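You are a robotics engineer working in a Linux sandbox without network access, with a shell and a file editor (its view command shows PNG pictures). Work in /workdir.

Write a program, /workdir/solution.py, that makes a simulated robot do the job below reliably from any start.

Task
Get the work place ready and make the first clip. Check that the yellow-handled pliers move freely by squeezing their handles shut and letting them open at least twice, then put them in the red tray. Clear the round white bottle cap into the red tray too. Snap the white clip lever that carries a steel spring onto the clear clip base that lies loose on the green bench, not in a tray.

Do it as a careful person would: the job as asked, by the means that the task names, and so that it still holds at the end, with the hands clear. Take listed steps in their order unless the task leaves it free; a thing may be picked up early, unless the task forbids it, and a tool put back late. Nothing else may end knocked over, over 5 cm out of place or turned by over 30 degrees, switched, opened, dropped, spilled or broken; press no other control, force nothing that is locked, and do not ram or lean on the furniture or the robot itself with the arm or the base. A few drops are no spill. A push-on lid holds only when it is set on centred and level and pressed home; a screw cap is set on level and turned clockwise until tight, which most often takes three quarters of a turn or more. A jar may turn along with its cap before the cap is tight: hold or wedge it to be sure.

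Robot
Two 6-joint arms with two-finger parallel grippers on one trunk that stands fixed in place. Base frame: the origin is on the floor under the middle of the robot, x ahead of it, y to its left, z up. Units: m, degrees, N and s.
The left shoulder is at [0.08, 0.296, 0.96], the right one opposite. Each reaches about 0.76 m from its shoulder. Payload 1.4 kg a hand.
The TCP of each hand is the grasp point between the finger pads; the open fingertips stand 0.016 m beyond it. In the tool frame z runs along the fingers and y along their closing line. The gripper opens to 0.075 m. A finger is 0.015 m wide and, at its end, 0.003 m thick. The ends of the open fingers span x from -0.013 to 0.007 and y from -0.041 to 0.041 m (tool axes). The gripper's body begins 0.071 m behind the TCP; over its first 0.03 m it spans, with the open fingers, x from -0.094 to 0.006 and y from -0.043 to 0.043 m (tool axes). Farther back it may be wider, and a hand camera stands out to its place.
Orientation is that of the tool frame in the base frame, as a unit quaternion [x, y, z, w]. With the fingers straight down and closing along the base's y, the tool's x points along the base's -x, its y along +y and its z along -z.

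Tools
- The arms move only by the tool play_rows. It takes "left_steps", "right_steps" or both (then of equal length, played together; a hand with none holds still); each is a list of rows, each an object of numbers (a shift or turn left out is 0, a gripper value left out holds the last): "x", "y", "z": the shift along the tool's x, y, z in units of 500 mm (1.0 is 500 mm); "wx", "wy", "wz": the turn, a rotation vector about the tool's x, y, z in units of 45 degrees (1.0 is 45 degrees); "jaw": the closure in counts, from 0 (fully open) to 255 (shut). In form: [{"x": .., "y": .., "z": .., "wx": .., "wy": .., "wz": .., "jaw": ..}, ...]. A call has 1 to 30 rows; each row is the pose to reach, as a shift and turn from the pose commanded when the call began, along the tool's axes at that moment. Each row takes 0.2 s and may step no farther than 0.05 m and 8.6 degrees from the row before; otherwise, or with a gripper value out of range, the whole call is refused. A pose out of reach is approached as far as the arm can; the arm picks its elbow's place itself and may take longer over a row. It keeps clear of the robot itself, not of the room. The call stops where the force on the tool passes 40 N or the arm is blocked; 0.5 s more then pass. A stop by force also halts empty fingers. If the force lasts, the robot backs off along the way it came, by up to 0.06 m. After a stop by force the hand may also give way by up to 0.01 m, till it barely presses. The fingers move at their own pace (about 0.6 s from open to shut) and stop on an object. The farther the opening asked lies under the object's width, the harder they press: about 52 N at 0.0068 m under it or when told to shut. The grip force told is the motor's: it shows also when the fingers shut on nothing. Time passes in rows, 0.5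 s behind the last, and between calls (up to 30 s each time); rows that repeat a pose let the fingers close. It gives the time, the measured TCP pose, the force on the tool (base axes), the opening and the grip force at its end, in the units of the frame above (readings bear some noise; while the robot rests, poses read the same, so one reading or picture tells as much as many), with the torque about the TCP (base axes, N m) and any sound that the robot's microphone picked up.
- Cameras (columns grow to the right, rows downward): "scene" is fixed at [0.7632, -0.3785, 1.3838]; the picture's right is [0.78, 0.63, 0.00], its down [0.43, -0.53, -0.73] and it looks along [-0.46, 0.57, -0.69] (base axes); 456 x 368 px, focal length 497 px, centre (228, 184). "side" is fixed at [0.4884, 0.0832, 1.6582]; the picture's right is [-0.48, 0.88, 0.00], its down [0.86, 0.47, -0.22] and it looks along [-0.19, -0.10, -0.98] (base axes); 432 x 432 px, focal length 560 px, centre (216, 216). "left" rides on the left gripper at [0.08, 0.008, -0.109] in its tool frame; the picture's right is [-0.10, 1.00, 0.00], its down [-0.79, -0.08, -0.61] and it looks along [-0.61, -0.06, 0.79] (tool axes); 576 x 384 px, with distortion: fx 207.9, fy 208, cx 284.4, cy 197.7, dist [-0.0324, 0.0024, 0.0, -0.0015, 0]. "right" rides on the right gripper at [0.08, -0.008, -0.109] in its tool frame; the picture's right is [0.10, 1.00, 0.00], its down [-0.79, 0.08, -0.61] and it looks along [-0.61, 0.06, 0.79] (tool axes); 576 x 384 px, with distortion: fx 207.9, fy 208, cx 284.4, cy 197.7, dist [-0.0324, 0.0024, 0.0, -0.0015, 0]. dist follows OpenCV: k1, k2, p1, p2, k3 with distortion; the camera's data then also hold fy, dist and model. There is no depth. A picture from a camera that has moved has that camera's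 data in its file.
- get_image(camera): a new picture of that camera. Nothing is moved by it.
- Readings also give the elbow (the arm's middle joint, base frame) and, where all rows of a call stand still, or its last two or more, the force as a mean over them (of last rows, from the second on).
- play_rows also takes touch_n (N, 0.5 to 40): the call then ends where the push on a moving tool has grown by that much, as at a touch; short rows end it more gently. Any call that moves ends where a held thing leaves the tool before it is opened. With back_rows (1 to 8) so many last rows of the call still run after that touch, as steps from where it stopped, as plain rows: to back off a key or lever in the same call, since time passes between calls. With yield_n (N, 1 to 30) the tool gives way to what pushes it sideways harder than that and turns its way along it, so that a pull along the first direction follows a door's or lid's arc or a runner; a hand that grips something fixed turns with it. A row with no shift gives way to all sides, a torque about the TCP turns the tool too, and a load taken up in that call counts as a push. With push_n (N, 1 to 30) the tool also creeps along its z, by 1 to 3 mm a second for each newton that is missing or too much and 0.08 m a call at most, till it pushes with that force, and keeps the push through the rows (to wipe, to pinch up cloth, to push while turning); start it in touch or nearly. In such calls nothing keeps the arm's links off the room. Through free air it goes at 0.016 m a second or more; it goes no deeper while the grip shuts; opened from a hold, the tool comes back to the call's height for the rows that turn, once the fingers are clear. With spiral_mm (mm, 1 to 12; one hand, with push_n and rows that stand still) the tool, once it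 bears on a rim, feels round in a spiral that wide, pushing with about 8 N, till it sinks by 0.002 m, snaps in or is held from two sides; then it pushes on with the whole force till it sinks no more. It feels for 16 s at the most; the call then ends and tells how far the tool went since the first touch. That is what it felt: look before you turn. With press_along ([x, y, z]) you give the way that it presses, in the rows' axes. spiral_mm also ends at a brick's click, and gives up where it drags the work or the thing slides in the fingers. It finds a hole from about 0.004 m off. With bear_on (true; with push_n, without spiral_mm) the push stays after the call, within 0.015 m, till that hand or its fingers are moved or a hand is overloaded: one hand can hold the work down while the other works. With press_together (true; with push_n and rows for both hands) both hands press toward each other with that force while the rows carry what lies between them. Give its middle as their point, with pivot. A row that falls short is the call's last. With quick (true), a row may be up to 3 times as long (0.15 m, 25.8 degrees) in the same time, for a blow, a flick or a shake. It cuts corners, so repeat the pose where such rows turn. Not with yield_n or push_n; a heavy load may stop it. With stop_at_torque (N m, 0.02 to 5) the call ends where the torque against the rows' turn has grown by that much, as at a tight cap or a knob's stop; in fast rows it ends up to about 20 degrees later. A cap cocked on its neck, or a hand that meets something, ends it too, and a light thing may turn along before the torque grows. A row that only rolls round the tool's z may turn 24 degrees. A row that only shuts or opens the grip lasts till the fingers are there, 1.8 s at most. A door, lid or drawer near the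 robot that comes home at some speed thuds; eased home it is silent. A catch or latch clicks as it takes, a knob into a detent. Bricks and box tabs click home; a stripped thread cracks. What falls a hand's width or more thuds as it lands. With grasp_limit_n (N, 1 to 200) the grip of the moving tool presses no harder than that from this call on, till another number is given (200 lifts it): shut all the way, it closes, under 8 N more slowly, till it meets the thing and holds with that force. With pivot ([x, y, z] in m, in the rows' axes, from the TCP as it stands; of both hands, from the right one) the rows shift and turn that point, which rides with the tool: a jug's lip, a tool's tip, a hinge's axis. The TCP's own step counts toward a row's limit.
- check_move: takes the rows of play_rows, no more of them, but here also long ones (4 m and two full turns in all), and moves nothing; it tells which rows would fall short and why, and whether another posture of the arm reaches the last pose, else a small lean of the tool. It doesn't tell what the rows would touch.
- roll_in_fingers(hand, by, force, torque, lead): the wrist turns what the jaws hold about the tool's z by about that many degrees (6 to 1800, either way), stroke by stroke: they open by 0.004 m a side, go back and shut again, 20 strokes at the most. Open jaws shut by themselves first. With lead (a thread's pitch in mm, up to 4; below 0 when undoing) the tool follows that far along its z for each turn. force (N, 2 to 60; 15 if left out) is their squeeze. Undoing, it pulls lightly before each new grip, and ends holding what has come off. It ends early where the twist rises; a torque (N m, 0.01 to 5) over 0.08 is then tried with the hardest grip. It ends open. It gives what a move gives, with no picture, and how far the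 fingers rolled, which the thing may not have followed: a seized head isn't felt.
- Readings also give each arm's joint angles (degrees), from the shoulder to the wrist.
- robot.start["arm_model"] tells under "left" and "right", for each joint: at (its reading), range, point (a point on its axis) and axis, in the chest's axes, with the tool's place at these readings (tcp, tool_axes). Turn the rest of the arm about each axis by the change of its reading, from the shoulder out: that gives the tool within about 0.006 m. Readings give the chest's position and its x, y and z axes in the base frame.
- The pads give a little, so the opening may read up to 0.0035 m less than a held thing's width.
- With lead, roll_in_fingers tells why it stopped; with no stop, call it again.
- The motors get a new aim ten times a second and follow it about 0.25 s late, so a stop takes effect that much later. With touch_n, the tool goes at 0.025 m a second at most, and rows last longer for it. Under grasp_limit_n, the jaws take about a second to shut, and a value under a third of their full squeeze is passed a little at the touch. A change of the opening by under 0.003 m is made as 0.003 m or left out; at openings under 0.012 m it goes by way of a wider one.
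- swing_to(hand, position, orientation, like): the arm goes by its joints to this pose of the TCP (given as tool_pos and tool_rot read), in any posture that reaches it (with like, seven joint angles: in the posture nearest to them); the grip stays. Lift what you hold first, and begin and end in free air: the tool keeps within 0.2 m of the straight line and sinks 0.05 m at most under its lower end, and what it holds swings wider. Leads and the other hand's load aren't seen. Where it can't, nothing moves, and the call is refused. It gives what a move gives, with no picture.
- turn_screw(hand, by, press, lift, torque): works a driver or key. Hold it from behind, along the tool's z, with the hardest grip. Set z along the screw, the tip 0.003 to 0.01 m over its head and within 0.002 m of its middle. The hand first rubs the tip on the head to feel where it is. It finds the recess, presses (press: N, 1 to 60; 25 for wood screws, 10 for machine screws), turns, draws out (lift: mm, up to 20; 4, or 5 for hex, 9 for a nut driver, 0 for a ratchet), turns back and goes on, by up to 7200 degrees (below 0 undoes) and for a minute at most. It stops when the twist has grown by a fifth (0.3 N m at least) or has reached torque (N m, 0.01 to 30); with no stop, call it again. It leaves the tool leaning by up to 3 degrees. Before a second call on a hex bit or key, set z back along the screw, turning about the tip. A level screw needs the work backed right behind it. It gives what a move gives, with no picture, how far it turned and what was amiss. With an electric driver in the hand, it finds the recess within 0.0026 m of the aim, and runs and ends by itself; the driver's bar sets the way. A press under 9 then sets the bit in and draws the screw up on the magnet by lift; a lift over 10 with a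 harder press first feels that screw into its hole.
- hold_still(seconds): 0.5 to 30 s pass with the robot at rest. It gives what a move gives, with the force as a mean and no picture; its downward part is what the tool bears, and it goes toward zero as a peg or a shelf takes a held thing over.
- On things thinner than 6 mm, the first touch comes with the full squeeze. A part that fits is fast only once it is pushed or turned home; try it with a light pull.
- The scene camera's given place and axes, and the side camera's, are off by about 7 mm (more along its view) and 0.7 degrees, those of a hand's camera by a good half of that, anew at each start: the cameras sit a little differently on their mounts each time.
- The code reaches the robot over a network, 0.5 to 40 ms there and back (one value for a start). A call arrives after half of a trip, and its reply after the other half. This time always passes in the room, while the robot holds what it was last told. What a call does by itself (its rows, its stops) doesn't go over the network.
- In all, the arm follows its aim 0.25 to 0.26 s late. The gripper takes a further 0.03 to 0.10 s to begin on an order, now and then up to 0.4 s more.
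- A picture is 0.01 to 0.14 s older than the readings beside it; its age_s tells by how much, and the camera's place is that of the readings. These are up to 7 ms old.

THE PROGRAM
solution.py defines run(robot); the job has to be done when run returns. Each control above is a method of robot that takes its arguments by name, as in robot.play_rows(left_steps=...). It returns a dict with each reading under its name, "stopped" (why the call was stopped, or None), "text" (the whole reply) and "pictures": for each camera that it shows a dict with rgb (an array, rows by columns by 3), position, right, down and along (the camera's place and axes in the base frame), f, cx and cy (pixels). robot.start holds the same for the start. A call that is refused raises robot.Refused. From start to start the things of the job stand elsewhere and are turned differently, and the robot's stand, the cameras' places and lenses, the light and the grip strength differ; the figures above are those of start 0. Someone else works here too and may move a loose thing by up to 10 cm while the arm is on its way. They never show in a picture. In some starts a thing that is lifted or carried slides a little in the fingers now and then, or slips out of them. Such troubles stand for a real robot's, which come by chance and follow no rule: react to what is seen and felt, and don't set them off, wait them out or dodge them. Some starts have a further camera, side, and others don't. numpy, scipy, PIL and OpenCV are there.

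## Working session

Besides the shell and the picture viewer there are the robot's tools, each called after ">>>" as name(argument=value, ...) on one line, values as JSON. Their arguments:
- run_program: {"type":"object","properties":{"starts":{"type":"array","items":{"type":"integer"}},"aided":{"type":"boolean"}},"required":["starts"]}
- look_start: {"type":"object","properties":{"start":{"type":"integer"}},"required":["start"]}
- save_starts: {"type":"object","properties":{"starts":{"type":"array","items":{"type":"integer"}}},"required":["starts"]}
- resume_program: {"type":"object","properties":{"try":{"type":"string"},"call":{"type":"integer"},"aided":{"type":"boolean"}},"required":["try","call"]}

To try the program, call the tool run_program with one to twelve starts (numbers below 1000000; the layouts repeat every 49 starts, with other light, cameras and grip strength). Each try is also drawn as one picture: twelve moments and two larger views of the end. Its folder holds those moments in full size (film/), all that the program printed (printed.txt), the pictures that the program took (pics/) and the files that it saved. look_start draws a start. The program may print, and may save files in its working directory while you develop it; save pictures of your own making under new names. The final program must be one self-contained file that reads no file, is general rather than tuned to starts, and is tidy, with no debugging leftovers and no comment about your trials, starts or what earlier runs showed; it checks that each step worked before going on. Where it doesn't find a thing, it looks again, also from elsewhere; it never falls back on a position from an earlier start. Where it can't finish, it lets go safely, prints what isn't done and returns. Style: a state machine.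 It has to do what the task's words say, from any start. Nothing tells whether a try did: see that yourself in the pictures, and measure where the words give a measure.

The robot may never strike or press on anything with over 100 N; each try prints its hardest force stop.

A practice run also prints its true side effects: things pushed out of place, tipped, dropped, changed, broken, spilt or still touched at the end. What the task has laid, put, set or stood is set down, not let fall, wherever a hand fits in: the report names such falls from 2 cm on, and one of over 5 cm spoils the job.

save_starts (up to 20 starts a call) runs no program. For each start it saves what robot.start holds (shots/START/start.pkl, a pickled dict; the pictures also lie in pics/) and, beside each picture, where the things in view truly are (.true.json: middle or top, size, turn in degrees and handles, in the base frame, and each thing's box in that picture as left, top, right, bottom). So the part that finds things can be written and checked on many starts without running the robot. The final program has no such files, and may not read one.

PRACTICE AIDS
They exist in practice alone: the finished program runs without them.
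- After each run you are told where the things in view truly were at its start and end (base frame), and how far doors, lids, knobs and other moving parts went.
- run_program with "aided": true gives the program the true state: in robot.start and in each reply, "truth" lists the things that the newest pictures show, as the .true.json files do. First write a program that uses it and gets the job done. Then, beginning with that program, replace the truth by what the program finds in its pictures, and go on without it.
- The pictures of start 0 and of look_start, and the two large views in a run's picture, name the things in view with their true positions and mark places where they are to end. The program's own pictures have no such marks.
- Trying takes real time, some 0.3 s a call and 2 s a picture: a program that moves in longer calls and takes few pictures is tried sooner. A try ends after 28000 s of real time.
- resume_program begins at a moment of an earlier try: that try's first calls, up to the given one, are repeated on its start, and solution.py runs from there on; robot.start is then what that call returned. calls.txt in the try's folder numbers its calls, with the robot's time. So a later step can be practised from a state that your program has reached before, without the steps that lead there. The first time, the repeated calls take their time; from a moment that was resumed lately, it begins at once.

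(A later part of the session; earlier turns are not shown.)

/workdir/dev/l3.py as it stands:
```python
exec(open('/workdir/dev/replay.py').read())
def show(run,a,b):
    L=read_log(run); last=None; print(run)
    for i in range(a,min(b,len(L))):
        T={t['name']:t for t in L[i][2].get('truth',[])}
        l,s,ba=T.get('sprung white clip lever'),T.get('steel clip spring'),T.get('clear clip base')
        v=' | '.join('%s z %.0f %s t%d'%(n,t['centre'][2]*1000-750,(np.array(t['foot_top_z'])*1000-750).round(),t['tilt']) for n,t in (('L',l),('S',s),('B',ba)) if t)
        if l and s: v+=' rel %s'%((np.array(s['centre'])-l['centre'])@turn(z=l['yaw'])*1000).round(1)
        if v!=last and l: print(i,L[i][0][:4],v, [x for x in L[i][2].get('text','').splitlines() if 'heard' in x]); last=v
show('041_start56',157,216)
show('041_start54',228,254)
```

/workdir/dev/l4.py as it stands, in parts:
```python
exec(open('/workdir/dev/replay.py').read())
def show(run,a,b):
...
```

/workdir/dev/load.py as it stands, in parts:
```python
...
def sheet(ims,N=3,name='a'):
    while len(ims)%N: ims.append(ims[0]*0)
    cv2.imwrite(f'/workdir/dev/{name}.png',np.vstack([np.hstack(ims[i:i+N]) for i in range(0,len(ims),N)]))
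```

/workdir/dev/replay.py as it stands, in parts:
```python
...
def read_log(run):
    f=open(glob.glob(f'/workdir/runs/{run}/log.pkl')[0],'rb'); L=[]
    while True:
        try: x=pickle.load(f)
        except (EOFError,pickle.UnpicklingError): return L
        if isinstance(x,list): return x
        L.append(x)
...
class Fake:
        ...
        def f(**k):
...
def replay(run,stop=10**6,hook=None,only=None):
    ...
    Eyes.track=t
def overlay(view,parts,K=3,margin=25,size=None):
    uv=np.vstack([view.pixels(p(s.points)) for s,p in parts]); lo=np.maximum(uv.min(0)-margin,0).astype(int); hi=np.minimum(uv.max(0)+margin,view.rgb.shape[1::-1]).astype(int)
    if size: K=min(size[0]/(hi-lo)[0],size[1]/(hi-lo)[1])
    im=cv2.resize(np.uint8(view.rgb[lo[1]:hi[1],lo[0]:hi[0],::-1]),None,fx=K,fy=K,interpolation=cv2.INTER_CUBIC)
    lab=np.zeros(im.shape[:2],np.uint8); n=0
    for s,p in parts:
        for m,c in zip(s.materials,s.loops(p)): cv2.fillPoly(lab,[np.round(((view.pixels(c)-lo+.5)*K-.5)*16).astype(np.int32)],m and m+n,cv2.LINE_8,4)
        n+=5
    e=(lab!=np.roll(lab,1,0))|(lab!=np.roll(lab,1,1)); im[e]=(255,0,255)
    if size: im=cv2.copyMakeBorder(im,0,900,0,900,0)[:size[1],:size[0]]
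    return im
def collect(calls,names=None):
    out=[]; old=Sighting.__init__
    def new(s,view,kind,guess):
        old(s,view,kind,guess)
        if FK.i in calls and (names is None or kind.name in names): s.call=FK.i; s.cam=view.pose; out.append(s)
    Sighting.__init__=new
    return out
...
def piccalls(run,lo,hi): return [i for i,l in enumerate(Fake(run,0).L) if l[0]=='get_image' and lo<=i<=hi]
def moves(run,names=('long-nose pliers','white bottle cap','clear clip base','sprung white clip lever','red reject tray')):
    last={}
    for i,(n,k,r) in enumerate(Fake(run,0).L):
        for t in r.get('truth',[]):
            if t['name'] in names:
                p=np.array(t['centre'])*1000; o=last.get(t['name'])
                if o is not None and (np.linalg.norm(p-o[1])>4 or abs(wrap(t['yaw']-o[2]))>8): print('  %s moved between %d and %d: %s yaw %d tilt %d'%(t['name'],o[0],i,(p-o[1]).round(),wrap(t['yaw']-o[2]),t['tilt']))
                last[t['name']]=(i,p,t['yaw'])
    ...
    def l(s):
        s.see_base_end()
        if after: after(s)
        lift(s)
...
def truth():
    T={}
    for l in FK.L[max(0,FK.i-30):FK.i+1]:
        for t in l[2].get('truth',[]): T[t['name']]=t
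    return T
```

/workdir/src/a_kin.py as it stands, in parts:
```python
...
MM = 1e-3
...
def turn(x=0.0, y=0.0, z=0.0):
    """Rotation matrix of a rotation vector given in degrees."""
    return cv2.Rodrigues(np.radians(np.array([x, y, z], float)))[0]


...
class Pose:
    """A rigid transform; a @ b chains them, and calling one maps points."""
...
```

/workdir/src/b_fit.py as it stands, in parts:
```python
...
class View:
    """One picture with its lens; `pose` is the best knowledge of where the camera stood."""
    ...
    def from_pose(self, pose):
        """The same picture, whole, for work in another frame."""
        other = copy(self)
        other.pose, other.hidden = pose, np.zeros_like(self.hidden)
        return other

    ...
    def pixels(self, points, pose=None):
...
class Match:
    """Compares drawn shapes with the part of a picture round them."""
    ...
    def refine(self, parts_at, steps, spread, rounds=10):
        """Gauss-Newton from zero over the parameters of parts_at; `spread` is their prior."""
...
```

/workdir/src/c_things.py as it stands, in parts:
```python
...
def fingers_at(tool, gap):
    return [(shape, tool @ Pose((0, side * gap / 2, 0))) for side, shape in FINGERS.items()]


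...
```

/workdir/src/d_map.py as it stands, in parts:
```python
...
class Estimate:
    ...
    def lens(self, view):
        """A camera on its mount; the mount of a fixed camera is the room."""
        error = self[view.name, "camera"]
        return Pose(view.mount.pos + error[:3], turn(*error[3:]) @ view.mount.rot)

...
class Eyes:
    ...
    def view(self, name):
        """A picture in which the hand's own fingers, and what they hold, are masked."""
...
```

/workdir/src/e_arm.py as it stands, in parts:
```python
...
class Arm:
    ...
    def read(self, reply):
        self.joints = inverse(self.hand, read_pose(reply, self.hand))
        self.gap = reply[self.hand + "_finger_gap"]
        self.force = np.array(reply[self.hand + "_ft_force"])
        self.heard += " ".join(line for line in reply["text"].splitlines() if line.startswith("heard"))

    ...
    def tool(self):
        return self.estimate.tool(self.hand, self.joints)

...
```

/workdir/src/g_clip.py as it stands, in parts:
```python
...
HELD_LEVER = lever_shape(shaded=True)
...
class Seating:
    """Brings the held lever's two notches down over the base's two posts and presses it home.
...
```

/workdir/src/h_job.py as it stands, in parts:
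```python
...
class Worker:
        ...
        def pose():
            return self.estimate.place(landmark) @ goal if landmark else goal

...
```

```bash
cd /workdir && cat > dev/l5.py <<'E'
exec(open('/workdir/dev/replay.py').read())
import re
for d in sorted(glob.glob('/workdir/runs/0[34]*/log.pkl')):
    run=d.split('/')[-2]
    if run<'036': continue
    try: L=read_log(run)
    except Exception as e: print(run,e); continue
    H=[(i,x[7:]) for i,l in enumerate(L) for x in l[2].get('text','').splitlines() if x.startswith('heard')]
    try: D=open(d.replace('log.pkl','dbg.txt')).read()
    except: D=''
    H=[h for h in H if h[1]!='snap']
    s=re.findall(r'\[(\d+)\] set down lever',D)
    if H or s: print(run,H[:8],'lever set down',s)
    del L
E
python3 dev/l5.py | cut -c1-200; ls runs | cut -c1-3 | uniq -c | tail -12; du -sh runs
```

```text
036_start0 [(39, 'click, thud'), (41, 'click, thud'), (43, 'click, thud'), (102, 'click, thud')] lever set down []
036_start1 [(62, 'click, thud'), (64, 'click, thud'), (66, 'click, thud'), (120, 'click, thud'), (157, 'click, thud'), (190, 'click, thud'), (225, 'click'), (226, 'thud')] lever set down []
036_start2 [(39, 'click, thud'), (41, 'click, thud'), (43, 'click, thud'), (68, 'click, thud')] lever set down []
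037_start14 [(41, 'click, thud'), (43, 'click, thud'), (45, 'click, thud'), (73, 'click, thud')] lever set down ['172']
037_start4 [(51, 'click, thud'), (53, 'click, thud'), (55, 'click, thud'), (81, 'click, thud')] lever set down []
037_start5 [(30, 'click, thud'), (32, 'click, thud'), (34, 'click, thud'), (60, 'click, thud')] lever set down []
037_start6 [(33, 'click, thud'), (35, 'click, thud'), (37, 'click, thud'), (63, 'click, thud')] lever set down []
037_start7 [(51, 'click, thud'), (53, 'click, thud'), (55, 'click, thud'), (76, 'click, thud')] lever set down []
037_start8 [(120, 'click, thud')] lever set down ['234', '883', '1486', '2053', '2669']
038_start16 [(53, 'click, thud'), (55, 'click, thud'), (57, 'click, thud'), (86, 'click, thud')] lever set down []
038_start18 [(40, 'click, thud'), (42, 'click, thud'), (44, 'click, thud'), (90, 'click'), (91, 'thud')] lever set down []
038_start19 [(37, 'click, thud'), (39, 'click, thud'), (41, 'click, thud'), (65, 'click, thud')] lever set down []
038_start20 [(135, 'click, thud')] lever set down []
038_start28 [(42, 'click, thud'), (44, 'click, thud'), (46, 'click, thud'), (70, 'click, thud')] lever set down []
038_start30 [(55, 'click, thud'), (57, 'click, thud'), (59, 'click, thud'), (84, 'click, thud'), (118, 'click, thud'), (148, 'click, thud')] lever set down []
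038_start31 [(36, 'click, thud'), (38, 'click, thud'), (40, 'click, thud'), (64, 'click'), (65, 'thud')] lever set down []
038_start35 [(36, 'click, thud'), (77, 'click, thud'), (79, 'click, thud'), (81, 'click, thud')] lever set down []
038_start4 [(44, 'click, thud'), (46, 'click, thud'), (48, 'click, thud'), (90, 'click, thud')] lever set down []
038_start44 [(37, 'click, thud'), (39, 'click, thud'), (41, 'click, thud'), (67, 'click, thud')] lever set down ['805', '1338']
038_start45 [(38, 'click, thud'), (40, 'click, thud'), (42, 'click, thud'), (79, 'click, thud')] lever set down []
038_start8 [(32, 'click, thud'), (34, 'click, thud'), (36, 'click, thud'), (63, 'click, thud')] lever set down []
039_start13 [(42, 'click, thud'), (44, 'click, thud'), (46, 'click, thud'), (73, 'click, thud'), (173, 'thud'), (209, 'pop')] lever set down ['269', '537', '679']
039_start16 [(39, 'click, thud'), (41, 'click, thud'), (43, 'click, thud'), (69, 'click, thud')] lever set down []
039_start19 [(43, 'click, thud'), (45, 'click, thud'), (47, 'click, thud'), (72, 'click, thud')] lever set down []
039_start20 [(37, 'click, thud'), (39, 'click, thud'), (41, 'click, thud'), (72, 'click, thud')] lever set down []
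039_start27 [(32, 'click, thud'), (34, 'click, thud'), (36, 'click, thud'), (63, 'click, thud')] lever set down ['180']
039_start28 [(53, 'click, thud'), (55, 'click, thud'), (57, 'click, thud'), (113, 'click, thud'), (115, 'click, thud'), (117, 'click, thud'), (167, 'click, thud')] lever set down []
039_start35 [(32, 'click, thud'), (65, 'click, thud'), (67, 'click, thud'), (69, 'click, thud'), (91, 'click, thud')] lever set down []
039_start38 [(37, 'click, thud'), (39, 'click, thud'), (41, 'click, thud'), (83, 'click, thud')] lever set down []
039_start4 [(54, 'click, thud'), (56, 'click, thud'), (58, 'click, thud'), (88, 'click, thud'), (125, 'click, thud')] lever set down []
039_start44 [(37, 'click, thud'), (39, 'click, thud'), (41, 'click, thud'), (70, 'click, thud'), (254, 'pop, snap')] lever set down []
039_start45 [(60, 'click, thud'), (62, 'click, thud'), (64, 'click, thud'), (88, 'click, thud'), (125, 'click, thud')] lever set down []
039_start8 [(35, 'click, thud'), (37, 'click, thud'), (39, 'click, thud'), (66, 'click, thud')] lever set down ['231']
040_start15 [(208, 'thud, thud')] lever set down []
041_start50 [(49, 'click, thud'), (51, 'click, thud'), (53, 'click, thud'), (84, 'click, thud')] lever set down []
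041_start51 [(50, 'click, thud'), (52, 'click, thud'), (54, 'click, thud'), (80, 'click, thud')] lever set down []
041_start53 [(38, 'click, thud'), (40, 'click, thud'), (42, 'click, thud'), (79, 'click, thud')] lever set down []
041_start54 [(35, 'click, thud'), (37, 'click, thud'), (39, 'click, thud'), (72, 'click, thud')] lever set down []
041_start56 [(47, 'click, thud'), (49, 'click, thud'), (51, 'click, thud'), (73, 'click, thud'), (211, 'pop')] lever set down ['214', '894']
041_start57 [(36, 'click, thud'), (38, 'click, thud'), (40, 'click, thud'), (68, 'click, thud')] lever set down []
041_start59 [(38, 'click, thud'), (40, 'click, thud'), (42, 'click, thud'), (72, 'click, thud')] lever set down ['776']
041_start61 [(40, 'click, thud'), (42, 'click, thud'), (44, 'click, thud'), (72, 'click, thud'), (267, 'pop')] lever set down []
041_start62 [(35, 'click, thud'), (37, 'click, thud'), (39, 'click, thud'), (69, 'click, thud')] lever set down []
041_start65 [(31, 'click, thud'), (33, 'click, thud'), (35, 'click, thud'), (63, 'click, thud')] lever set down []
041_start76 [(42, 'click, thud'), (44, 'click, thud'), (46, 'click, thud'), (72, 'click'), (73, 'thud'), (101, 'click, thud'), (132, 'click, thud')] lever set down []
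041_start94 [(38, 'click, thud'), (40, 'click, thud'), (42, 'click, thud'), (68, 'click, thud')] lever set down []
      1 030
      1 031
      1 032
      1 033
      1 034
      1 035
      3 036
      6 037
     12 038
     12 039
     12 040
     12 041
7.5G	runs
```

```bash
cd /workdir && sed -i '/^show(/d' dev/l3.py && cat >> dev/l3.py <<'E'
for a in sys.argv[1:]:
    r,lo,hi=a.split(':'); show(r,int(lo),int(hi))
E
python3 dev/l3.py 041_start61:258:280 039_start44:246:266 | cut -c1-200; grep -A12 "  IN" runs/041_start61/dbg.txt runs/039_start44/dbg.txt | cut -d: -f2- | cut -c1-130
```

```text
041_start61
258 play L z 9 [ 7. 12.] t5 | S z 8 [ 4. 12.] t5 | B z 3 [0. 7.] t0 rel [-4.5 -0.2 -1. ] []
260 play L z 9 [ 7. 11.] t5 | S z 8 [ 4. 12.] t5 | B z 3 [0. 7.] t0 rel [-5.3 -0.7 -1. ] []
262 play L z 9 [ 7. 11.] t5 | S z 8 [ 4. 11.] t5 | B z 4 [0. 7.] t1 rel [-5.3 -0.7 -1. ] []
264 play L z 7 [5. 9.] t4 | S z 6 [ 2. 10.] t4 | B z 4 [0. 7.] t1 rel [-5.3 -0.7 -1. ] []
265 play L z 6 [4. 8.] t4 | S z 5 [2. 9.] t3 | B z 4 [0. 7.] t0 rel [-5.3 -0.7 -1. ] []
266 play L z 6 [4. 8.] t4 | S z 5 [2. 9.] t2 | B z 4 [0. 7.] t0 rel [-5.3 -0.7 -1. ] []
267 play L z 5 [3. 7.] t5 | S z 5 [2. 9.] t5 | B z 3 [-1.  7.] t2 rel [-5.8  0.2  0. ] ['heard: pop']
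268 play L z 4 [2. 6.] t5 | S z 4 [0. 8.] t5 | B z 3 [-1.  7.] t1 rel [-5.3 -0.7  0. ] ['heard: snap']
269 play L z 5 [3. 7.] t5 | S z 5 [1. 9.] t5 | B z 4 [0. 8.] t3 rel [-5.3 -0.7  0. ] []
270 play L z 13 [11. 15.] t4 | S z 13 [ 9. 17.] t5 | B z 12 [ 7. 16.] t4 rel [-5.   0.7  0. ] []
272 play L z 5 [3. 7.] t4 | S z 5 [1. 9.] t4 | B z 4 [0. 8.] t2 rel [-5.   0.7  0. ] []
273 play L z 5 [3. 7.] t4 | S z 5 [1. 9.] t4 | B z 4 [0. 8.] t3 rel [-5.8  0.2  0. ] []
274 play L z 5 [2. 7.] t4 | S z 5 [1. 8.] t4 | B z 4 [-1.  8.] t3 rel [-5.4 -0.6  0. ] []
275 play L z 5 [3. 7.] t4 | S z 5 [1. 9.] t4 | B z 4 [0. 8.] t3 rel [-5.8  0.3  0. ] []
276 play L z 4 [3. 6.] t0 | S z 5 [1. 8.] t0 | B z 3 [0. 7.] t0 rel [-5.8  0.3  1. ] []
039_start44
246 play L z 9 [ 6. 13.] t12 | S z 8 [ 4. 13.] t12 | B z 3 [0. 7.] t0 rel [-5.   0.1 -1. ] []
247 get_ L z 10 [ 6. 13.] t12 | S z 8 [ 4. 13.] t12 | B z 3 [0. 7.] t0 rel [-4.4 -0.7 -2. ] []
248 play L z 10 [ 6. 13.] t13 | S z 8 [ 4. 13.] t13 | B z 3 [0. 7.] t0 rel [-5.8 -0.5 -2. ] []
250 play L z 8 [ 4. 12.] t13 | S z 7 [ 2. 11.] t13 | B z 5 [0. 9.] t8 rel [-5.   0.1 -1. ] []
251 play L z 8 [ 4. 11.] t13 | S z 6 [ 2. 11.] t13 | B z 4 [0. 9.] t7 rel [-5.   0.1 -2. ] []
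252 play L z 7 [ 3. 11.] t13 | S z 6 [ 2. 10.] t11 | B z 4 [0. 9.] t7 rel [-5.   0.1 -1. ] []
253 play L z 7 [ 3. 11.] t13 | S z 6 [ 2. 10.] t9 | B z 4 [0. 8.] t6 rel [-4.4 -0.7 -1. ] []
254 play L z 5 [2. 7.] t6 | S z 5 [1. 9.] t6 | B z 4 [0. 7.] t1 rel [-5.6  0.8  0. ] ['heard: pop, snap']
255 play L z 5 [2. 8.] t6 | S z 5 [1. 9.] t6 | B z 4 [0. 8.] t3 rel [-5.6  0.9  0. ] []
256 play L z 13 [10. 16.] t6 | S z 13 [ 9. 17.] t6 | B z 12 [ 7. 17.] t5 rel [-5.   0.1  0. ] []
258 play L z 5 [3. 8.] t6 | S z 5 [1. 9.] t6 | B z 4 [0. 9.] t4 rel [-5.6  0.9  0. ] []
259 play L z 5 [3. 8.] t6 | S z 5 [1. 9.] t6 | B z 4 [0. 9.] t4 rel [-5.6  0.8  0. ] []
260 play L z 5 [2. 8.] t6 | S z 5 [1. 9.] t6 | B z 4 [0. 8.] t3 rel [-5.6  0.8  0. ] []
261 play L z 5 [3. 8.] t6 | S z 5 [1. 9.] t6 | B z 4 [0. 9.] t4 rel [-5.6  0.8  0. ] []
262 play L z 4 [3. 6.] t0 | S z 5 [1. 8.] t0 | B z 3 [0. 7.] t0 rel [-5.6  0.8  1. ] []
[265]   IN [0.71 2.27 1.54]
runs/041_start61/dbg.txt-[266]     press 5 z 1.1 Fz 4.0 gap 14.3 
 pop
 popheard: snap
 popheard: snap
runs/041_start61/dbg.txt-[271] pull True [ 0.18 -0.39  0.  ] T [-0. -1.  0.] 0 4|4 base z 762.0
runs/041_start61/dbg.txt-[274]   lowered True -0.2 above, Fz 4.3
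runs/041_start61/dbg.txt-The job is done.
--
[251]   IN [0.95 0.02 1.78]
runs/039_start44/dbg.txt-[252]     press 5 z 1.4 Fz 5.2 gap 14.2 
runs/039_start44/dbg.txt-[253]     press 9 z 0.9 Fz 8.3 gap 14.2 
 pop, snap
 pop, snap
runs/039_start44/dbg.txt-[257] pull True [-0.09  1.23  0.  ] T [-1. -0. -0.] 2 6|5 base z 762.0
runs/039_start44/dbg.txt-[260]   lowered True -0.6 above, Fz 5.6
runs/039_start44/dbg.txt-The job is done.
```

```bash
cd /workdir && rm -rf old/src7 && cp -r src old/src7 && cat > dev/p1.py <<'E'
exec(open('/workdir/dev/replay.py').read())
import io,contextlib
out=[]
old=Seating.see_lever
def new(s,view):
    own=view.from_pose(s.estimate.lens(view)); T=truth()
    out.append(dict(run=RUN,call=FK.i,rgb=np.uint8(own.rgb),focal=own.focal,centre=own.centre,dist=own.dist,lens=(own.pose.pos,own.pose.rot),gap=view.gap,held=(s.arm.held.pos,s.arm.held.rot),tool=(s.arm.tool.pos,s.arm.tool.rot),lever=T.get('sprung white clip lever'),spring=T.get('steel clip spring')))
    old(s,view)
Seating.see_lever=new
for RUN in sys.argv[2:]:
    with contextlib.redirect_stdout(io.StringIO()) as f:
        try: replay(RUN,stop=520)
        except Exception as e: print('ERR',e)
    print(RUN,f.getvalue().splitlines()[-1],len(out),flush=True)
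pickle.dump(out,open('/workdir/dev/%s.pkl'%sys.argv[1],'wb'))
E
(SRC=old/src7 python3 dev/p1.py held41 $(ls runs | grep 041_) > /tmp/a.txt 2>&1 &
SRC=old/src6 python3 dev/p1.py held39 $(ls runs | grep 039_) > /tmp/b.txt 2>&1; wait); sleep 5; cat /tmp/a.txt /tmp/b.txt
```

```text
Still running in the background as job /tmp/bash_jobs.1000/81fa955a9bfe (pid 10166).
```

```bash
cd /workdir && cat /tmp/a.txt /tmp/b.txt; cat > dev/p2.py <<'E'
exec(open('/workdir/dev/load.py').read())
D=sum([pickle.load(open(f'/workdir/dev/{n}.pkl','rb')) for n in ('held39','held41')],[])
def mk(d):
    v=View.__new__(View); v.name='left'; v.rgb=np.float32(d['rgb']); v.focal,v.centre,v.dist=d['focal'],d['centre'],d['dist']; v.pose=Pose(*d['lens']); v.hidden=np.zeros(v.rgb.shape[:2],np.uint8); return v
def fit(d,start=0):
    own=mk(d); fingers=fingers_at(Pose(),d['gap']); guess=Pose(*d['held'])
    match=Match(own,fingers+[(HELD_LEVER,guess)],margin=10,window=own.pixels(guess(HELD_LEVER.points)))
    def pose(x): return Pose(guess.pos+[x[0]*MM,x[1]*MM,0],turn(y=x[2]+start)@guess.rot)
    def parts(x):
        match.blur=0.3+0.25*np.exp(x[3]); return fingers+[(HELD_LEVER,pose(x))]
    x=match.refine(parts,[.2,.2,1,.3],[5,5,20,1],rounds=14)
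    return x,pose(x),match.quality,own,fingers
if __name__=='__main__':
  ims=[]; last=None; n=0
  for d in D:
    n=n+1 if d['run']==last else 0; last=d['run']
    if n>2: continue
    x,p,q,own,f=fit(d); tool=Pose(*d['tool'])
    nom=(tool@Pose(*d['held'])).rot; r=(tool@p).rot
    print(d['run'],d['call'],'dx %.1f dy %.1f dpitch %.1f q %.2f'%(*x[:3],q),'nominal pitch %.1f roll %.1f'%(np.degrees(np.arcsin(-nom[2,0])),np.degrees(np.arcsin(nom[2,1]))),'fit pitch %.1f'%np.degrees(np.arcsin(-r[2,0])),'true tilt',d['lever'] and d['lever']['tilt'])
E
python3 dev/p2.py
```

```text
041_start50 The job is done. 3
041_start51 The job is done. 11
041_start53 The job is done. 13
041_start54 The job is done. 14
041_start56 stopped: end 520 20
041_start57 The job is done. 23
041_start59 stopped: end 520 29
041_start61 The job is done. 31
041_start62 The job is done. 35
041_start65 The job is done. 36
041_start76 The job is done. 44
041_start94 The job is done. 45
039_start13 stopped: end 520 8
039_start16 stopped: end 520 16
039_start19 The job is done. 17
039_start20 The job is done. 20
039_start27 The job is done. 27
039_start28 The job is done. 28
039_start35 The job is done. 29
039_start38 The job is done. 34
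039_start4 stopped: end 520 47
039_start44 The job is done. 48
039_start45 The job is done. 51
039_start8 The job is done. 57
039_start13 200 dx 1.4 dy 0.1 dpitch -1.4 q 0.93 nominal pitch 0.1 roll -0.0 fit pitch 1.5 true tilt 2
039_start13 296 dx 2.1 dy -0.1 dpitch 3.7 q 0.89 nominal pitch 0.0 roll -0.1 fit pitch -3.7 true tilt 14
039_start13 391 dx 0.0 dy 0.2 dpitch 6.4 q 0.94 nominal pitch 0.3 roll -0.2 fit pitch -6.1 true tilt 14
039_start16 258 dx 2.3 dy 0.2 dpitch -2.9 q 0.92 nominal pitch -0.3 roll 0.0 fit pitch 2.6 true tilt 0
039_start16 321 dx 1.7 dy -0.0 dpitch 1.6 q 0.94 nominal pitch 0.1 roll 0.3 fit pitch -1.6 true tilt 0
039_start16 370 dx 0.1 dy -0.1 dpitch -1.4 q 0.93 nominal pitch 0.1 roll -0.1 fit pitch 1.5 true tilt 0
039_start19 202 dx 0.2 dy 0.5 dpitch -7.7 q 0.96 nominal pitch -0.0 roll 0.1 fit pitch 7.7 true tilt 10
039_start20 186 dx 1.0 dy -0.0 dpitch -5.1 q 0.98 nominal pitch -0.0 roll 0.2 fit pitch 5.1 true tilt 2
039_start20 223 dx 0.1 dy -0.0 dpitch -4.5 q 0.98 nominal pitch 0.1 roll -0.1 fit pitch 4.6 true tilt 2
039_start20 270 dx 0.0 dy 0.0 dpitch -3.8 q 0.98 nominal pitch -0.1 roll -0.1 fit pitch 3.7 true tilt 2
039_start27 150 dx 0.5 dy -0.0 dpitch -4.3 q 0.96 nominal pitch 0.9 roll 2.3 fit pitch 5.1 true tilt 3
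039_start27 152 dx 0.1 dy -0.1 dpitch -4.6 q 0.96 nominal pitch 0.9 roll 2.4 fit pitch 5.6 true tilt 3
039_start27 154 dx 0.1 dy -0.0 dpitch -6.2 q 0.96 nominal pitch 1.1 roll 2.6 fit pitch 7.3 true tilt 3
039_start28 338 dx 0.7 dy -0.3 dpitch -4.8 q 0.97 nominal pitch -0.1 roll 0.5 fit pitch 4.6 true tilt 3
039_start35 186 dx 1.3 dy 0.5 dpitch -2.0 q 0.96 nominal pitch -0.0 roll -0.0 fit pitch 2.0 true tilt 2
039_start38 199 dx 1.2 dy -0.1 dpitch -2.4 q 0.98 nominal pitch 0.1 roll -0.1 fit pitch 2.5 true tilt 1
039_start38 277 dx 0.0 dy 0.1 dpitch -2.9 q 0.98 nominal pitch -0.0 roll -0.0 fit pitch 2.8 true tilt 1
039_start38 327 dx -0.0 dy 0.1 dpitch -1.9 q 0.98 nominal pitch -0.1 roll 0.1 fit pitch 1.9 true tilt 1
039_start4 263 dx -0.1 dy 0.0 dpitch -4.7 q 0.97 nominal pitch -0.1 roll -0.4 fit pitch 4.5 true tilt 2
039_start4 341 dx -0.0 dy -0.0 dpitch -4.0 q 0.96 nominal pitch 0.3 roll 0.1 fit pitch 4.4 true tilt 2
039_start4 343 dx -0.1 dy -0.0 dpitch -3.3 q 0.96 nominal pitch -0.2 roll 1.1 fit pitch 3.1 true tilt 3
039_start44 228 dx 1.2 dy -0.5 dpitch -1.3 q 0.92 nominal pitch -0.3 roll -0.1 fit pitch 1.0 true tilt 13
039_start45 338 dx 0.3 dy 0.2 dpitch 0.2 q 0.97 nominal pitch 0.2 roll -0.1 fit pitch -0.0 true tilt 3
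039_start45 410 dx 2.2 dy 0.0 dpitch 0.6 q 0.96 nominal pitch -0.1 roll 0.1 fit pitch -0.7 true tilt 1
039_start45 412 dx 0.4 dy 0.1 dpitch -5.2 q 0.98 nominal pitch 0.1 roll 0.0 fit pitch 5.3 true tilt 1
039_start8 259 dx 0.9 dy 0.2 dpitch -2.2 q 0.98 nominal pitch -0.2 roll 0.3 fit pitch 2.0 true tilt 2
039_start8 300 dx 0.4 dy 0.0 dpitch -2.7 q 0.98 nominal pitch 0.0 roll 0.0 fit pitch 2.7 true tilt 2
039_start8 302 dx 0.1 dy -0.0 dpitch -4.2 q 0.98 nominal pitch -0.1 roll 0.3 fit pitch 4.1 true tilt 2
041_start50 222 dx -0.7 dy -0.0 dpitch -8.9 q 0.97 nominal pitch -0.0 roll 0.1 fit pitch 8.8 true tilt 1
041_start50 268 dx -0.2 dy -0.0 dpitch -6.6 q 0.97 nominal pitch -0.1 roll -0.0 fit pitch 6.6 true tilt 2
041_start50 270 dx 0.0 dy -0.0 dpitch -9.4 q 0.97 nominal pitch -0.2 roll 0.2 fit pitch 9.3 true tilt 2
041_start51 196 dx 0.0 dy 0.3 dpitch -0.7 q 0.98 nominal pitch -0.5 roll 0.1 fit pitch 0.2 true tilt 4
041_start51 254 dx -0.1 dy -0.0 dpitch -3.8 q 0.98 nominal pitch -0.2 roll 0.1 fit pitch 3.6 true tilt 4
041_start51 256 dx 0.0 dy 0.0 dpitch -2.5 q 0.98 nominal pitch -0.3 roll 0.2 fit pitch 2.3 true tilt 4
041_start53 220 dx 0.7 dy -0.0 dpitch -3.2 q 0.98 nominal pitch -0.0 roll -0.0 fit pitch 3.1 true tilt 3
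041_start53 295 dx -0.2 dy -0.1 dpitch 0.7 q 0.98 nominal pitch 0.1 roll -0.1 fit pitch -0.6 true tilt 4
041_start54 211 dx 1.0 dy 0.3 dpitch -2.6 q 0.98 nominal pitch 0.1 roll 0.1 fit pitch 2.7 true tilt 3
041_start56 164 dx 1.1 dy 0.2 dpitch -2.9 q 0.89 nominal pitch -0.3 roll 0.2 fit pitch 2.6 true tilt 1
041_start56 248 dx 2.3 dy 0.2 dpitch 8.6 q 0.93 nominal pitch -0.3 roll -0.4 fit pitch -8.9 true tilt 13
041_start56 330 dx 0.6 dy -0.0 dpitch 9.8 q 0.92 nominal pitch -0.1 roll 0.0 fit pitch -9.9 true tilt 13
041_start57 194 dx 0.0 dy 0.1 dpitch -4.1 q 0.97 nominal pitch 0.3 roll -0.1 fit pitch 4.4 true tilt 4
041_start57 255 dx -0.1 dy 0.0 dpitch -3.1 q 0.97 nominal pitch -0.1 roll -0.2 fit pitch 3.0 true tilt 4
041_start57 257 dx -0.1 dy 0.0 dpitch -3.3 q 0.97 nominal pitch -0.2 roll 0.2 fit pitch 3.2 true tilt 4
041_start59 222 dx 0.7 dy 0.0 dpitch 6.1 q 0.96 nominal pitch -0.2 roll 0.4 fit pitch -6.3 true tilt 15
041_start59 284 dx 0.6 dy 0.0 dpitch 5.9 q 0.96 nominal pitch -0.0 roll 0.1 fit pitch -5.9 true tilt 14
041_start59 342 dx 0.6 dy 0.1 dpitch 6.2 q 0.96 nominal pitch 0.1 roll -0.1 fit pitch -6.1 true tilt 14
041_start61 202 dx 0.1 dy 0.2 dpitch -5.1 q 0.97 nominal pitch 0.2 roll 0.2 fit pitch 5.3 true tilt 4
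041_start61 249 dx 0.1 dy -0.0 dpitch -4.7 q 0.97 nominal pitch 0.1 roll 0.0 fit pitch 4.7 true tilt 5
041_start62 192 dx -0.1 dy -0.0 dpitch -4.4 q 0.96 nominal pitch -0.1 roll -0.1 fit pitch 4.3 true tilt 2
041_start62 257 dx 0.2 dy -0.0 dpitch -6.8 q 0.93 nominal pitch 0.1 roll 0.1 fit pitch 6.8 true tilt 2
041_start62 259 dx 0.1 dy -0.0 dpitch -3.8 q 0.97 nominal pitch -0.1 roll -0.4 fit pitch 3.7 true tilt 3
041_start65 219 dx 0.7 dy 0.3 dpitch -4.2 q 0.96 nominal pitch 0.3 roll -0.1 fit pitch 4.5 true tilt 1
041_start76 289 dx -0.7 dy -0.5 dpitch -6.0 q 0.98 nominal pitch 0.3 roll -0.4 fit pitch 6.3 true tilt 4
041_start76 332 dx -0.2 dy 0.0 dpitch -6.3 q 0.98 nominal pitch -0.2 roll -0.2 fit pitch 6.2 true tilt 4
041_start76 334 dx -0.1 dy -0.1 dpitch -7.6 q 0.97 nominal pitch -0.5 roll -0.0 fit pitch 7.1 true tilt 4
041_start94 230 dx 0.6 dy -0.1 dpitch -3.6 q 0.89 nominal pitch -0.1 roll -0.1 fit pitch 3.5 true tilt 1
```

```bash
cd /workdir && grep -n "reached lever\|took lever" runs/039_start44/dbg.txt runs/039_start19/dbg.txt runs/039_start13/dbg.txt | cut -c1-140; python3 dev/l3.py 039_start44:219:232 039_start19:193:204 | cut -c1-120; cat > dev/p3.py <<'E'
exec(open('/workdir/dev/p2.py').read().split("if __name__")[0])
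exec(open('/workdir/dev/replay.py').read().split("def overlay")[1].join(["def overlay",""]).split("def collect")[0])
ims=[]
for run,call in (('039_start44',228),('039_start19',202),('039_start13',391),('041_start59',222),('041_start50',222),('041_start56',164),('041_start61',202),('041_start53',220)):
    d=[d for d in D if d['run']==run and d['call']==call][0]
    x,p,q,own,f=fit(d)
    im=overlay(own,[(HELD_LEVER,p)],margin=10,size=(380,300)); cv2.putText(im,'%s t%d fit %.0f'%(run,d['lever']['tilt'],-x[2]),(3,16),0,.55,(0,255,255),2)
    uv=own.pixels(p(HELD_LEVER.points)); lo=(uv.min(0)-10).astype(int); hi=(uv.max(0)+10).astype(int); K=min(380/(hi-lo)[0],300/(hi-lo)[1])
    raw=cv2.resize(np.uint8(own.rgb[lo[1]:hi[1],lo[0]:hi[0],::-1]),None,fx=K,fy=K,interpolation=cv2.INTER_CUBIC); raw=cv2.copyMakeBorder(raw,0,900,0,900,0)[:300,:380]
    ims+=[raw,im]
sheet(ims,4)
E
python3 dev/p3.py
```

```text
runs/039_start44/dbg.txt:30:[221] reached lever miss [-0.35  0.36 -0.41] q [-21.  65.  52.  47.   8.  18.]
runs/039_start44/dbg.txt:31:[224] took lever gap 14.2 held [ 6.52  0.   14.07]
runs/039_start19/dbg.txt:30:[195] reached lever miss [ 0.36 -0.4  -0.34] q [-19.  47.  86.  38.  16.  63.]
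runs/039_start19/dbg.txt:31:[198] took lever gap 14.1 held [ 6.97  0.   13.97]
runs/039_start13/dbg.txt:30:[193] reached lever miss [-0.14  0.09 -0.39] q [-21.  54.  73.  42.  15.  69.]
runs/039_start13/dbg.txt:31:[196] took lever gap 14.3 held [ 6.88  0.   13.96]
runs/039_start13/dbg.txt:43:[289] reached lever miss [0.26 0.61 0.29] q [-24.  46.  89.  27. -14. -30.]
runs/039_start13/dbg.txt:44:[292] took lever gap 16.0 held [ 6.93  0.   14.65]
runs/039_start13/dbg.txt:86:[559] reached lever miss [0.11 0.51 0.18] q [-19.  39. 102.  23. -17. -37.]
runs/039_start13/dbg.txt:87:[562] took lever gap 14.3 held [ 6.81  0.   14.59]
039_start44
219 play L z 4 [0. 7.] t13 | S z 4 [0. 8.] t13 | B z 3 [0. 7.] t0 rel [-5.  0.  0.] []
222 play L z 4 [0. 9.] t16 | S z 4 [0. 9.] t16 | B z 3 [0. 7.] t0 rel [-5. -1.  0.] []
223 play L z 5 [ 0. 10.] t16 | S z 5 [0. 9.] t16 | B z 3 [0. 7.] t0 rel [-5.  0.  0.] []
224 play L z 19 [14. 24.] t16 | S z 19 [15. 24.] t16 | B z 3 [0. 7.] t0 rel [-5.  0.  0.] []
225 play L z 25 [21. 29.] t13 | S z 24 [19. 28.] t13 | B z 3 [0. 7.] t0 rel [-5.   0.1 -1. ] []
227 play L z 17 [13. 21.] t13 | S z 16 [11. 20.] t13 | B z 3 [0. 7.] t0 rel [-5.8 -0.5 -1. ] []
229 play L z 13 [ 9. 17.] t13 | S z 11 [ 7. 16.] t13 | B z 3 [0. 7.] t0 rel [-5.   0.1 -2. ] []
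231 play L z 13 [ 9. 16.] t12 | S z 11 [ 7. 16.] t12 | B z 3 [0. 7.] t0 rel [-5.   0.1 -2. ] []
039_start19
193 play L z 4 [0. 7.] t13 | S z 4 [0. 8.] t13 | B z 3 [0. 7.] t0 rel [-5.7  0.   0. ] []
196 play L z 4 [-1. 10.] t16 | S z 5 [0. 9.] t16 | B z 3 [0. 7.] t0 rel [-5.7  0.1  1. ] []
197 play L z 4 [-1.  9.] t16 | S z 5 [0. 9.] t16 | B z 3 [0. 7.] t0 rel [-5.7  1.2  1. ] []
198 play L z 21 [15. 26.] t16 | S z 21 [16. 25.] t16 | B z 3 [0. 7.] t0 rel [-5.7 -0.2  0. ] []
199 play L z 26 [24. 29.] t10 | S z 26 [21. 30.] t10 | B z 3 [0. 7.] t0 rel [-5.   0.3  0. ] []
200 play L z 26 [24. 29.] t10 | S z 26 [21. 30.] t10 | B z 3 [0. 7.] t0 rel [-4.4 -0.5  0. ] []
201 play L z 14 [12. 17.] t10 | S z 13 [ 9. 17.] t10 | B z 3 [0. 7.] t0 rel [-5.8 -0.2 -1. ] []
203 play L z 13 [11. 16.] t10 | S z 12 [ 8. 16.] t10 | B z 3 [0. 7.] t0 rel [-5.   0.3 -1. ] []
```

View /workdir/dev/a.png

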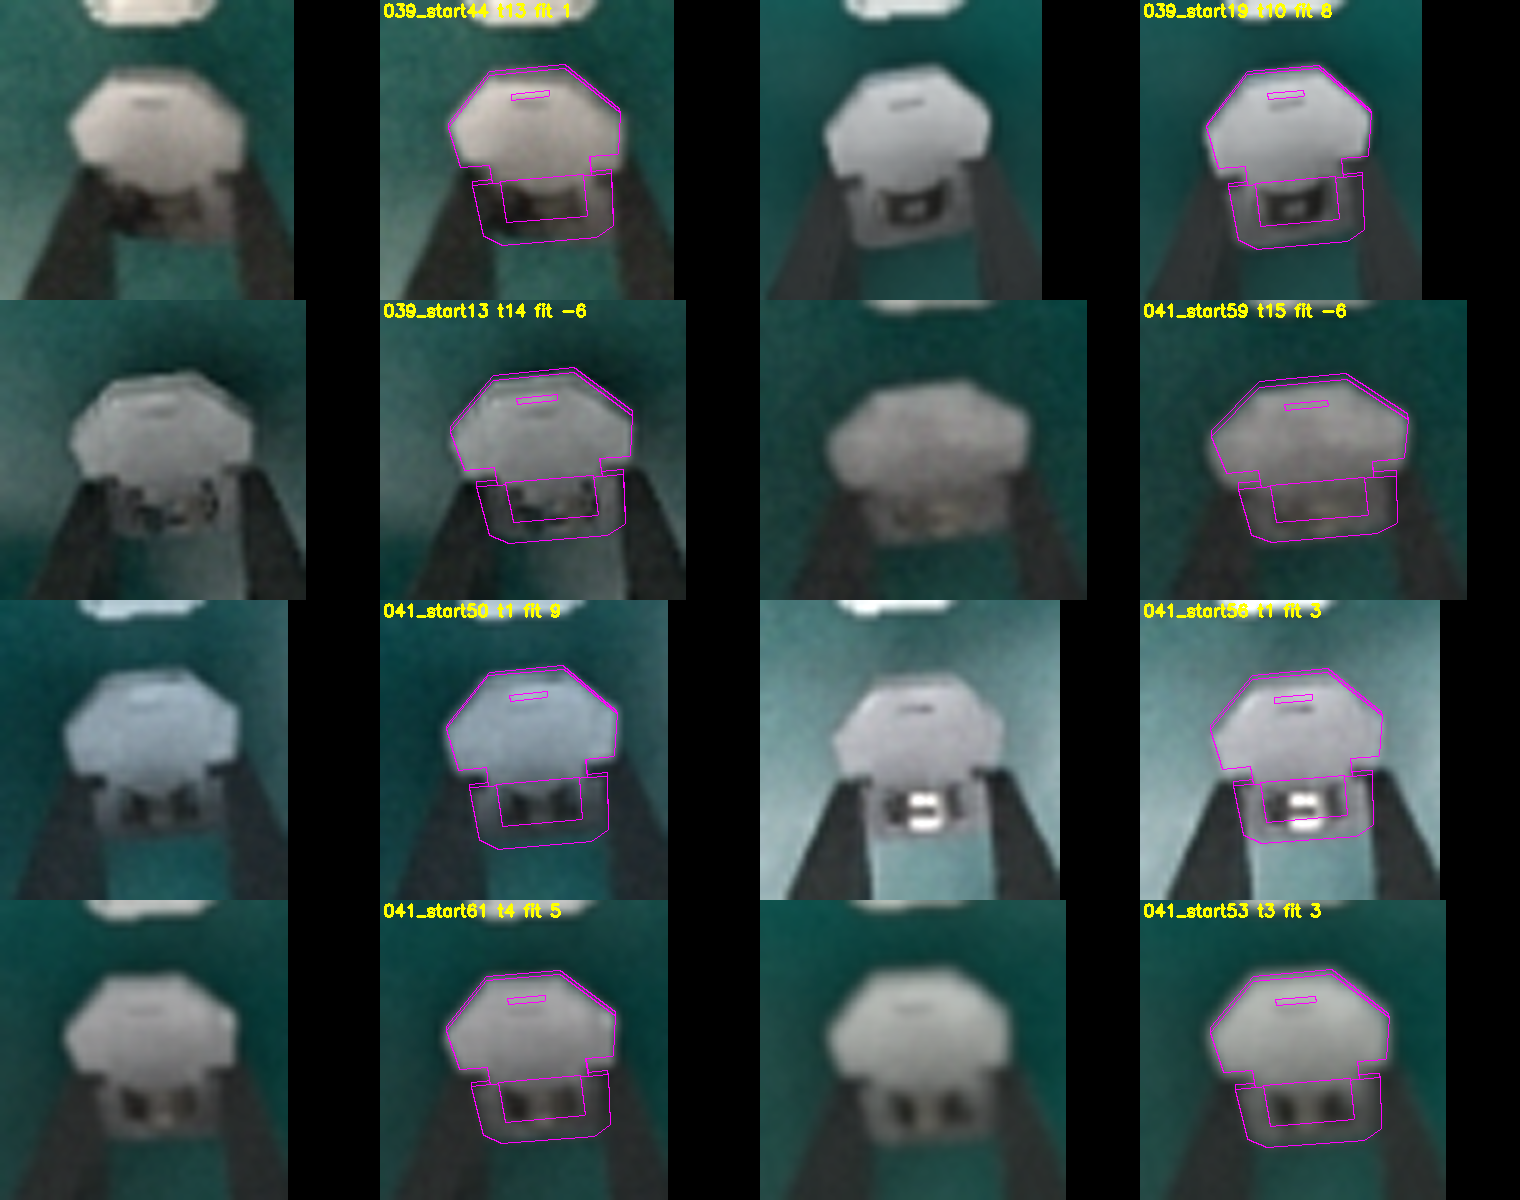

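```bash
cd /workdir && cat > dev/p4.py <<'E'
exec(open('/workdir/dev/p2.py').read().split("if __name__")[0])
def fit(d,unshaded=False,shape=HELD_LEVER):
    own=mk(d); fingers=fingers_at(Pose(),d['gap']); guess=Pose(*d['held'])
    match=Match(own,fingers+[(shape,guess)],margin=10,window=own.pixels(guess(shape.points)),unshaded=unshaded)
    def pose(x): return Pose(guess.pos+[x[0]*MM,x[1]*MM,0],guess.rot@turn(y=x[2])@turn(x=x[3]))
    def parts(x):
        match.blur=0.3+0.25*np.exp(x[4]); return fingers+[(shape,pose(x))]
    x=match.refine(parts,[.2,.2,1,1,.3],[5,5,20,20,1],rounds=14)
    return x,pose(x),match.quality,own,fingers
if __name__=='__main__':
  last=None
  for d in D:
    key=(d['run'],d['held'][0][2])
    n=n+1 if key==last else 0; last=key
    if n>1: continue
    x,p,q,own,f=fit(d); u,_,qu,_,_=fit(d,True); l=d['lever']
    print(d['run'][1:],d['call'],'x %4.1f y %4.1f pitch %5.1f roll %5.1f q %.2f'%(*(p.pos[:2]*1000),*x[2:4],q),'| chroma pitch %5.1f roll %5.1f'%(*u[2:4],),'| true',l['tilt'],round(np.ptp(l['foot_top_z'])*1000))
E
python3 dev/p4.py
```

```text
39_start13 200 x  8.2 y  0.0 pitch   0.6 roll   2.5 q 0.93 | chroma pitch   4.5 roll   0.7 | true 2 3
39_start13 296 x  8.6 y -0.0 pitch  -0.2 roll  -0.6 q 0.88 | chroma pitch  -8.4 roll   1.9 | true 14 8
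39_start13 391 x  8.7 y  0.1 pitch  -6.9 roll  -0.8 q 0.94 | chroma pitch -10.4 roll   2.8 | true 14 7
39_start16 258 x  9.6 y  0.2 pitch   0.9 roll   3.5 q 0.92 | chroma pitch   1.3 roll   0.6 | true 0 3
39_start16 321 x 11.3 y  0.2 pitch   1.7 roll   1.4 q 0.94 | chroma pitch   3.3 roll   1.4 | true 0 2
39_start19 202 x  7.3 y  0.3 pitch   4.2 roll   9.7 q 0.97 | chroma pitch   4.4 roll  10.6 | true 10 5
39_start20 186 x  7.6 y -0.1 pitch   5.1 roll   1.3 q 0.98 | chroma pitch   5.9 roll   2.6 | true 2 2
39_start20 223 x  7.6 y -0.1 pitch   4.8 roll   0.5 q 0.98 | chroma pitch   6.0 roll   0.8 | true 2 3
39_start27 150 x  8.0 y -0.2 pitch   5.1 roll   4.2 q 0.96 | chroma pitch   0.3 roll   4.4 | true 3 4
39_start27 152 x  8.0 y -0.1 pitch   3.2 roll   2.6 q 0.96 | chroma pitch   0.0 roll   5.1 | true 3 4
39_start27 244 x  7.8 y  0.0 pitch   2.2 roll   3.8 q 0.98 | chroma pitch   5.3 roll   3.3 | true 1 3
39_start27 286 x  7.8 y  0.0 pitch   4.2 roll   2.3 q 0.98 | chroma pitch   6.4 roll   1.8 | true 1 3
39_start28 338 x  7.1 y -0.3 pitch   6.6 roll   2.9 q 0.97 | chroma pitch   4.6 roll   2.7 | true 3 4
39_start35 186 x  8.4 y  0.5 pitch   1.9 roll  -0.2 q 0.96 | chroma pitch   2.6 roll   0.5 | true 2 3
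39_start38 199 x  8.0 y -0.1 pitch   1.7 roll   2.0 q 0.98 | chroma pitch   5.8 roll  -0.1 | true 1 2
39_start38 277 x  8.1 y -0.1 pitch   3.1 roll   2.3 q 0.98 | chroma pitch   6.4 roll   3.9 | true 1 3
39_start4 263 x  6.8 y  0.0 pitch   3.8 roll   1.0 q 0.97 | chroma pitch   5.5 roll   2.0 | true 2 3
39_start4 341 x  6.8 y  0.0 pitch   4.7 roll   1.1 q 0.96 | chroma pitch   5.8 roll   2.4 | true 2 3
39_start44 228 x  7.4 y -0.3 pitch   1.7 roll  -8.9 q 0.94 | chroma pitch  -0.2 roll  -9.3 | true 13 8
39_start45 338 x  5.5 y  0.1 pitch   1.7 roll   4.2 q 0.97 | chroma pitch   5.4 roll   2.2 | true 3 4
39_start45 410 x  7.6 y  0.2 pitch  -0.9 roll   1.4 q 0.97 | chroma pitch   4.5 roll   2.4 | true 1 3
39_start8 259 x  7.6 y  0.2 pitch  -0.4 roll   1.8 q 0.98 | chroma pitch   2.7 roll   2.5 | true 2 4
39_start8 300 x  8.0 y  0.2 pitch   3.5 roll   2.0 q 0.98 | chroma pitch   2.3 roll   1.1 | true 2 3
41_start50 222 x  6.7 y -0.1 pitch   9.1 roll   1.9 q 0.97 | chroma pitch   3.3 roll  -0.7 | true 1 2
41_start50 268 x  6.5 y -0.1 pitch   7.8 roll   2.0 q 0.97 | chroma pitch   3.3 roll  -0.1 | true 2 3
41_start51 196 x  7.6 y  0.2 pitch   2.0 roll   1.2 q 0.98 | chroma pitch   2.0 roll   0.8 | true 4 4
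41_start51 254 x  7.5 y  0.2 pitch   3.4 roll   0.5 q 0.98 | chroma pitch   2.1 roll   0.7 | true 4 4
41_start53 220 x  8.7 y -0.0 pitch   2.3 roll  -0.3 q 0.98 | chroma pitch   4.8 roll  -0.8 | true 3 3
41_start53 295 x  8.5 y -0.1 pitch  -1.0 roll   0.4 q 0.98 | chroma pitch   2.6 roll   1.2 | true 4 4
41_start54 211 x  8.2 y  0.3 pitch   2.7 roll   2.2 q 0.98 | chroma pitch   1.7 roll   3.3 | true 3 4
41_start56 164 x  9.3 y  0.2 pitch   2.4 roll   3.2 q 0.90 | chroma pitch   2.8 roll   2.4 | true 1 3
41_start56 248 x 10.0 y  0.2 pitch  -9.7 roll   5.4 q 0.93 | chroma pitch  -9.0 roll   2.1 | true 13 7
41_start56 330 x 10.0 y  0.2 pitch  -9.1 roll   6.0 q 0.92 | chroma pitch  -9.2 roll   2.1 | true 13 7
41_start57 194 x  8.0 y  0.1 pitch   4.5 roll  -1.7 q 0.97 | chroma pitch   2.9 roll  -1.0 | true 4 4
41_start57 255 x  8.0 y  0.2 pitch   3.1 roll  -1.0 q 0.97 | chroma pitch   3.2 roll  -0.2 | true 4 4
41_start59 222 x  8.5 y -0.2 pitch  -6.1 roll   2.2 q 0.96 | chroma pitch  -7.0 roll   2.1 | true 15 8
41_start59 284 x  8.5 y -0.2 pitch  -5.9 roll   2.6 q 0.96 | chroma pitch  -7.2 roll   2.7 | true 14 8
41_start61 202 x  7.9 y  0.1 pitch   4.9 roll   0.5 q 0.97 | chroma pitch   4.6 roll   0.4 | true 4 4
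41_start61 249 x  8.0 y  0.2 pitch   5.0 roll  -0.0 q 0.97 | chroma pitch   4.6 roll  -1.4 | true 5 4
41_start62 192 x  8.3 y -0.0 pitch   4.6 roll   0.4 q 0.97 | chroma pitch   3.5 roll   1.2 | true 2 3
41_start62 257 x  8.3 y -0.0 pitch   4.1 roll  -0.6 q 0.95 | chroma pitch   1.9 roll  -0.0 | true 2 4
41_start65 219 x  8.5 y  0.2 pitch   2.0 roll   3.5 q 0.96 | chroma pitch   3.9 roll   3.2 | true 1 3
41_start76 289 x  7.0 y -0.5 pitch   7.3 roll   0.0 q 0.98 | chroma pitch   3.9 roll   1.6 | true 4 4
41_start76 332 x  7.0 y -0.4 pitch   5.4 roll   0.4 q 0.98 | chroma pitch   4.6 roll   2.1 | true 4 3
41_start94 230 x  8.8 y -0.1 pitch   4.4 roll  -4.0 q 0.89 | chroma pitch   3.3 roll  -1.6 | true 1 3
```

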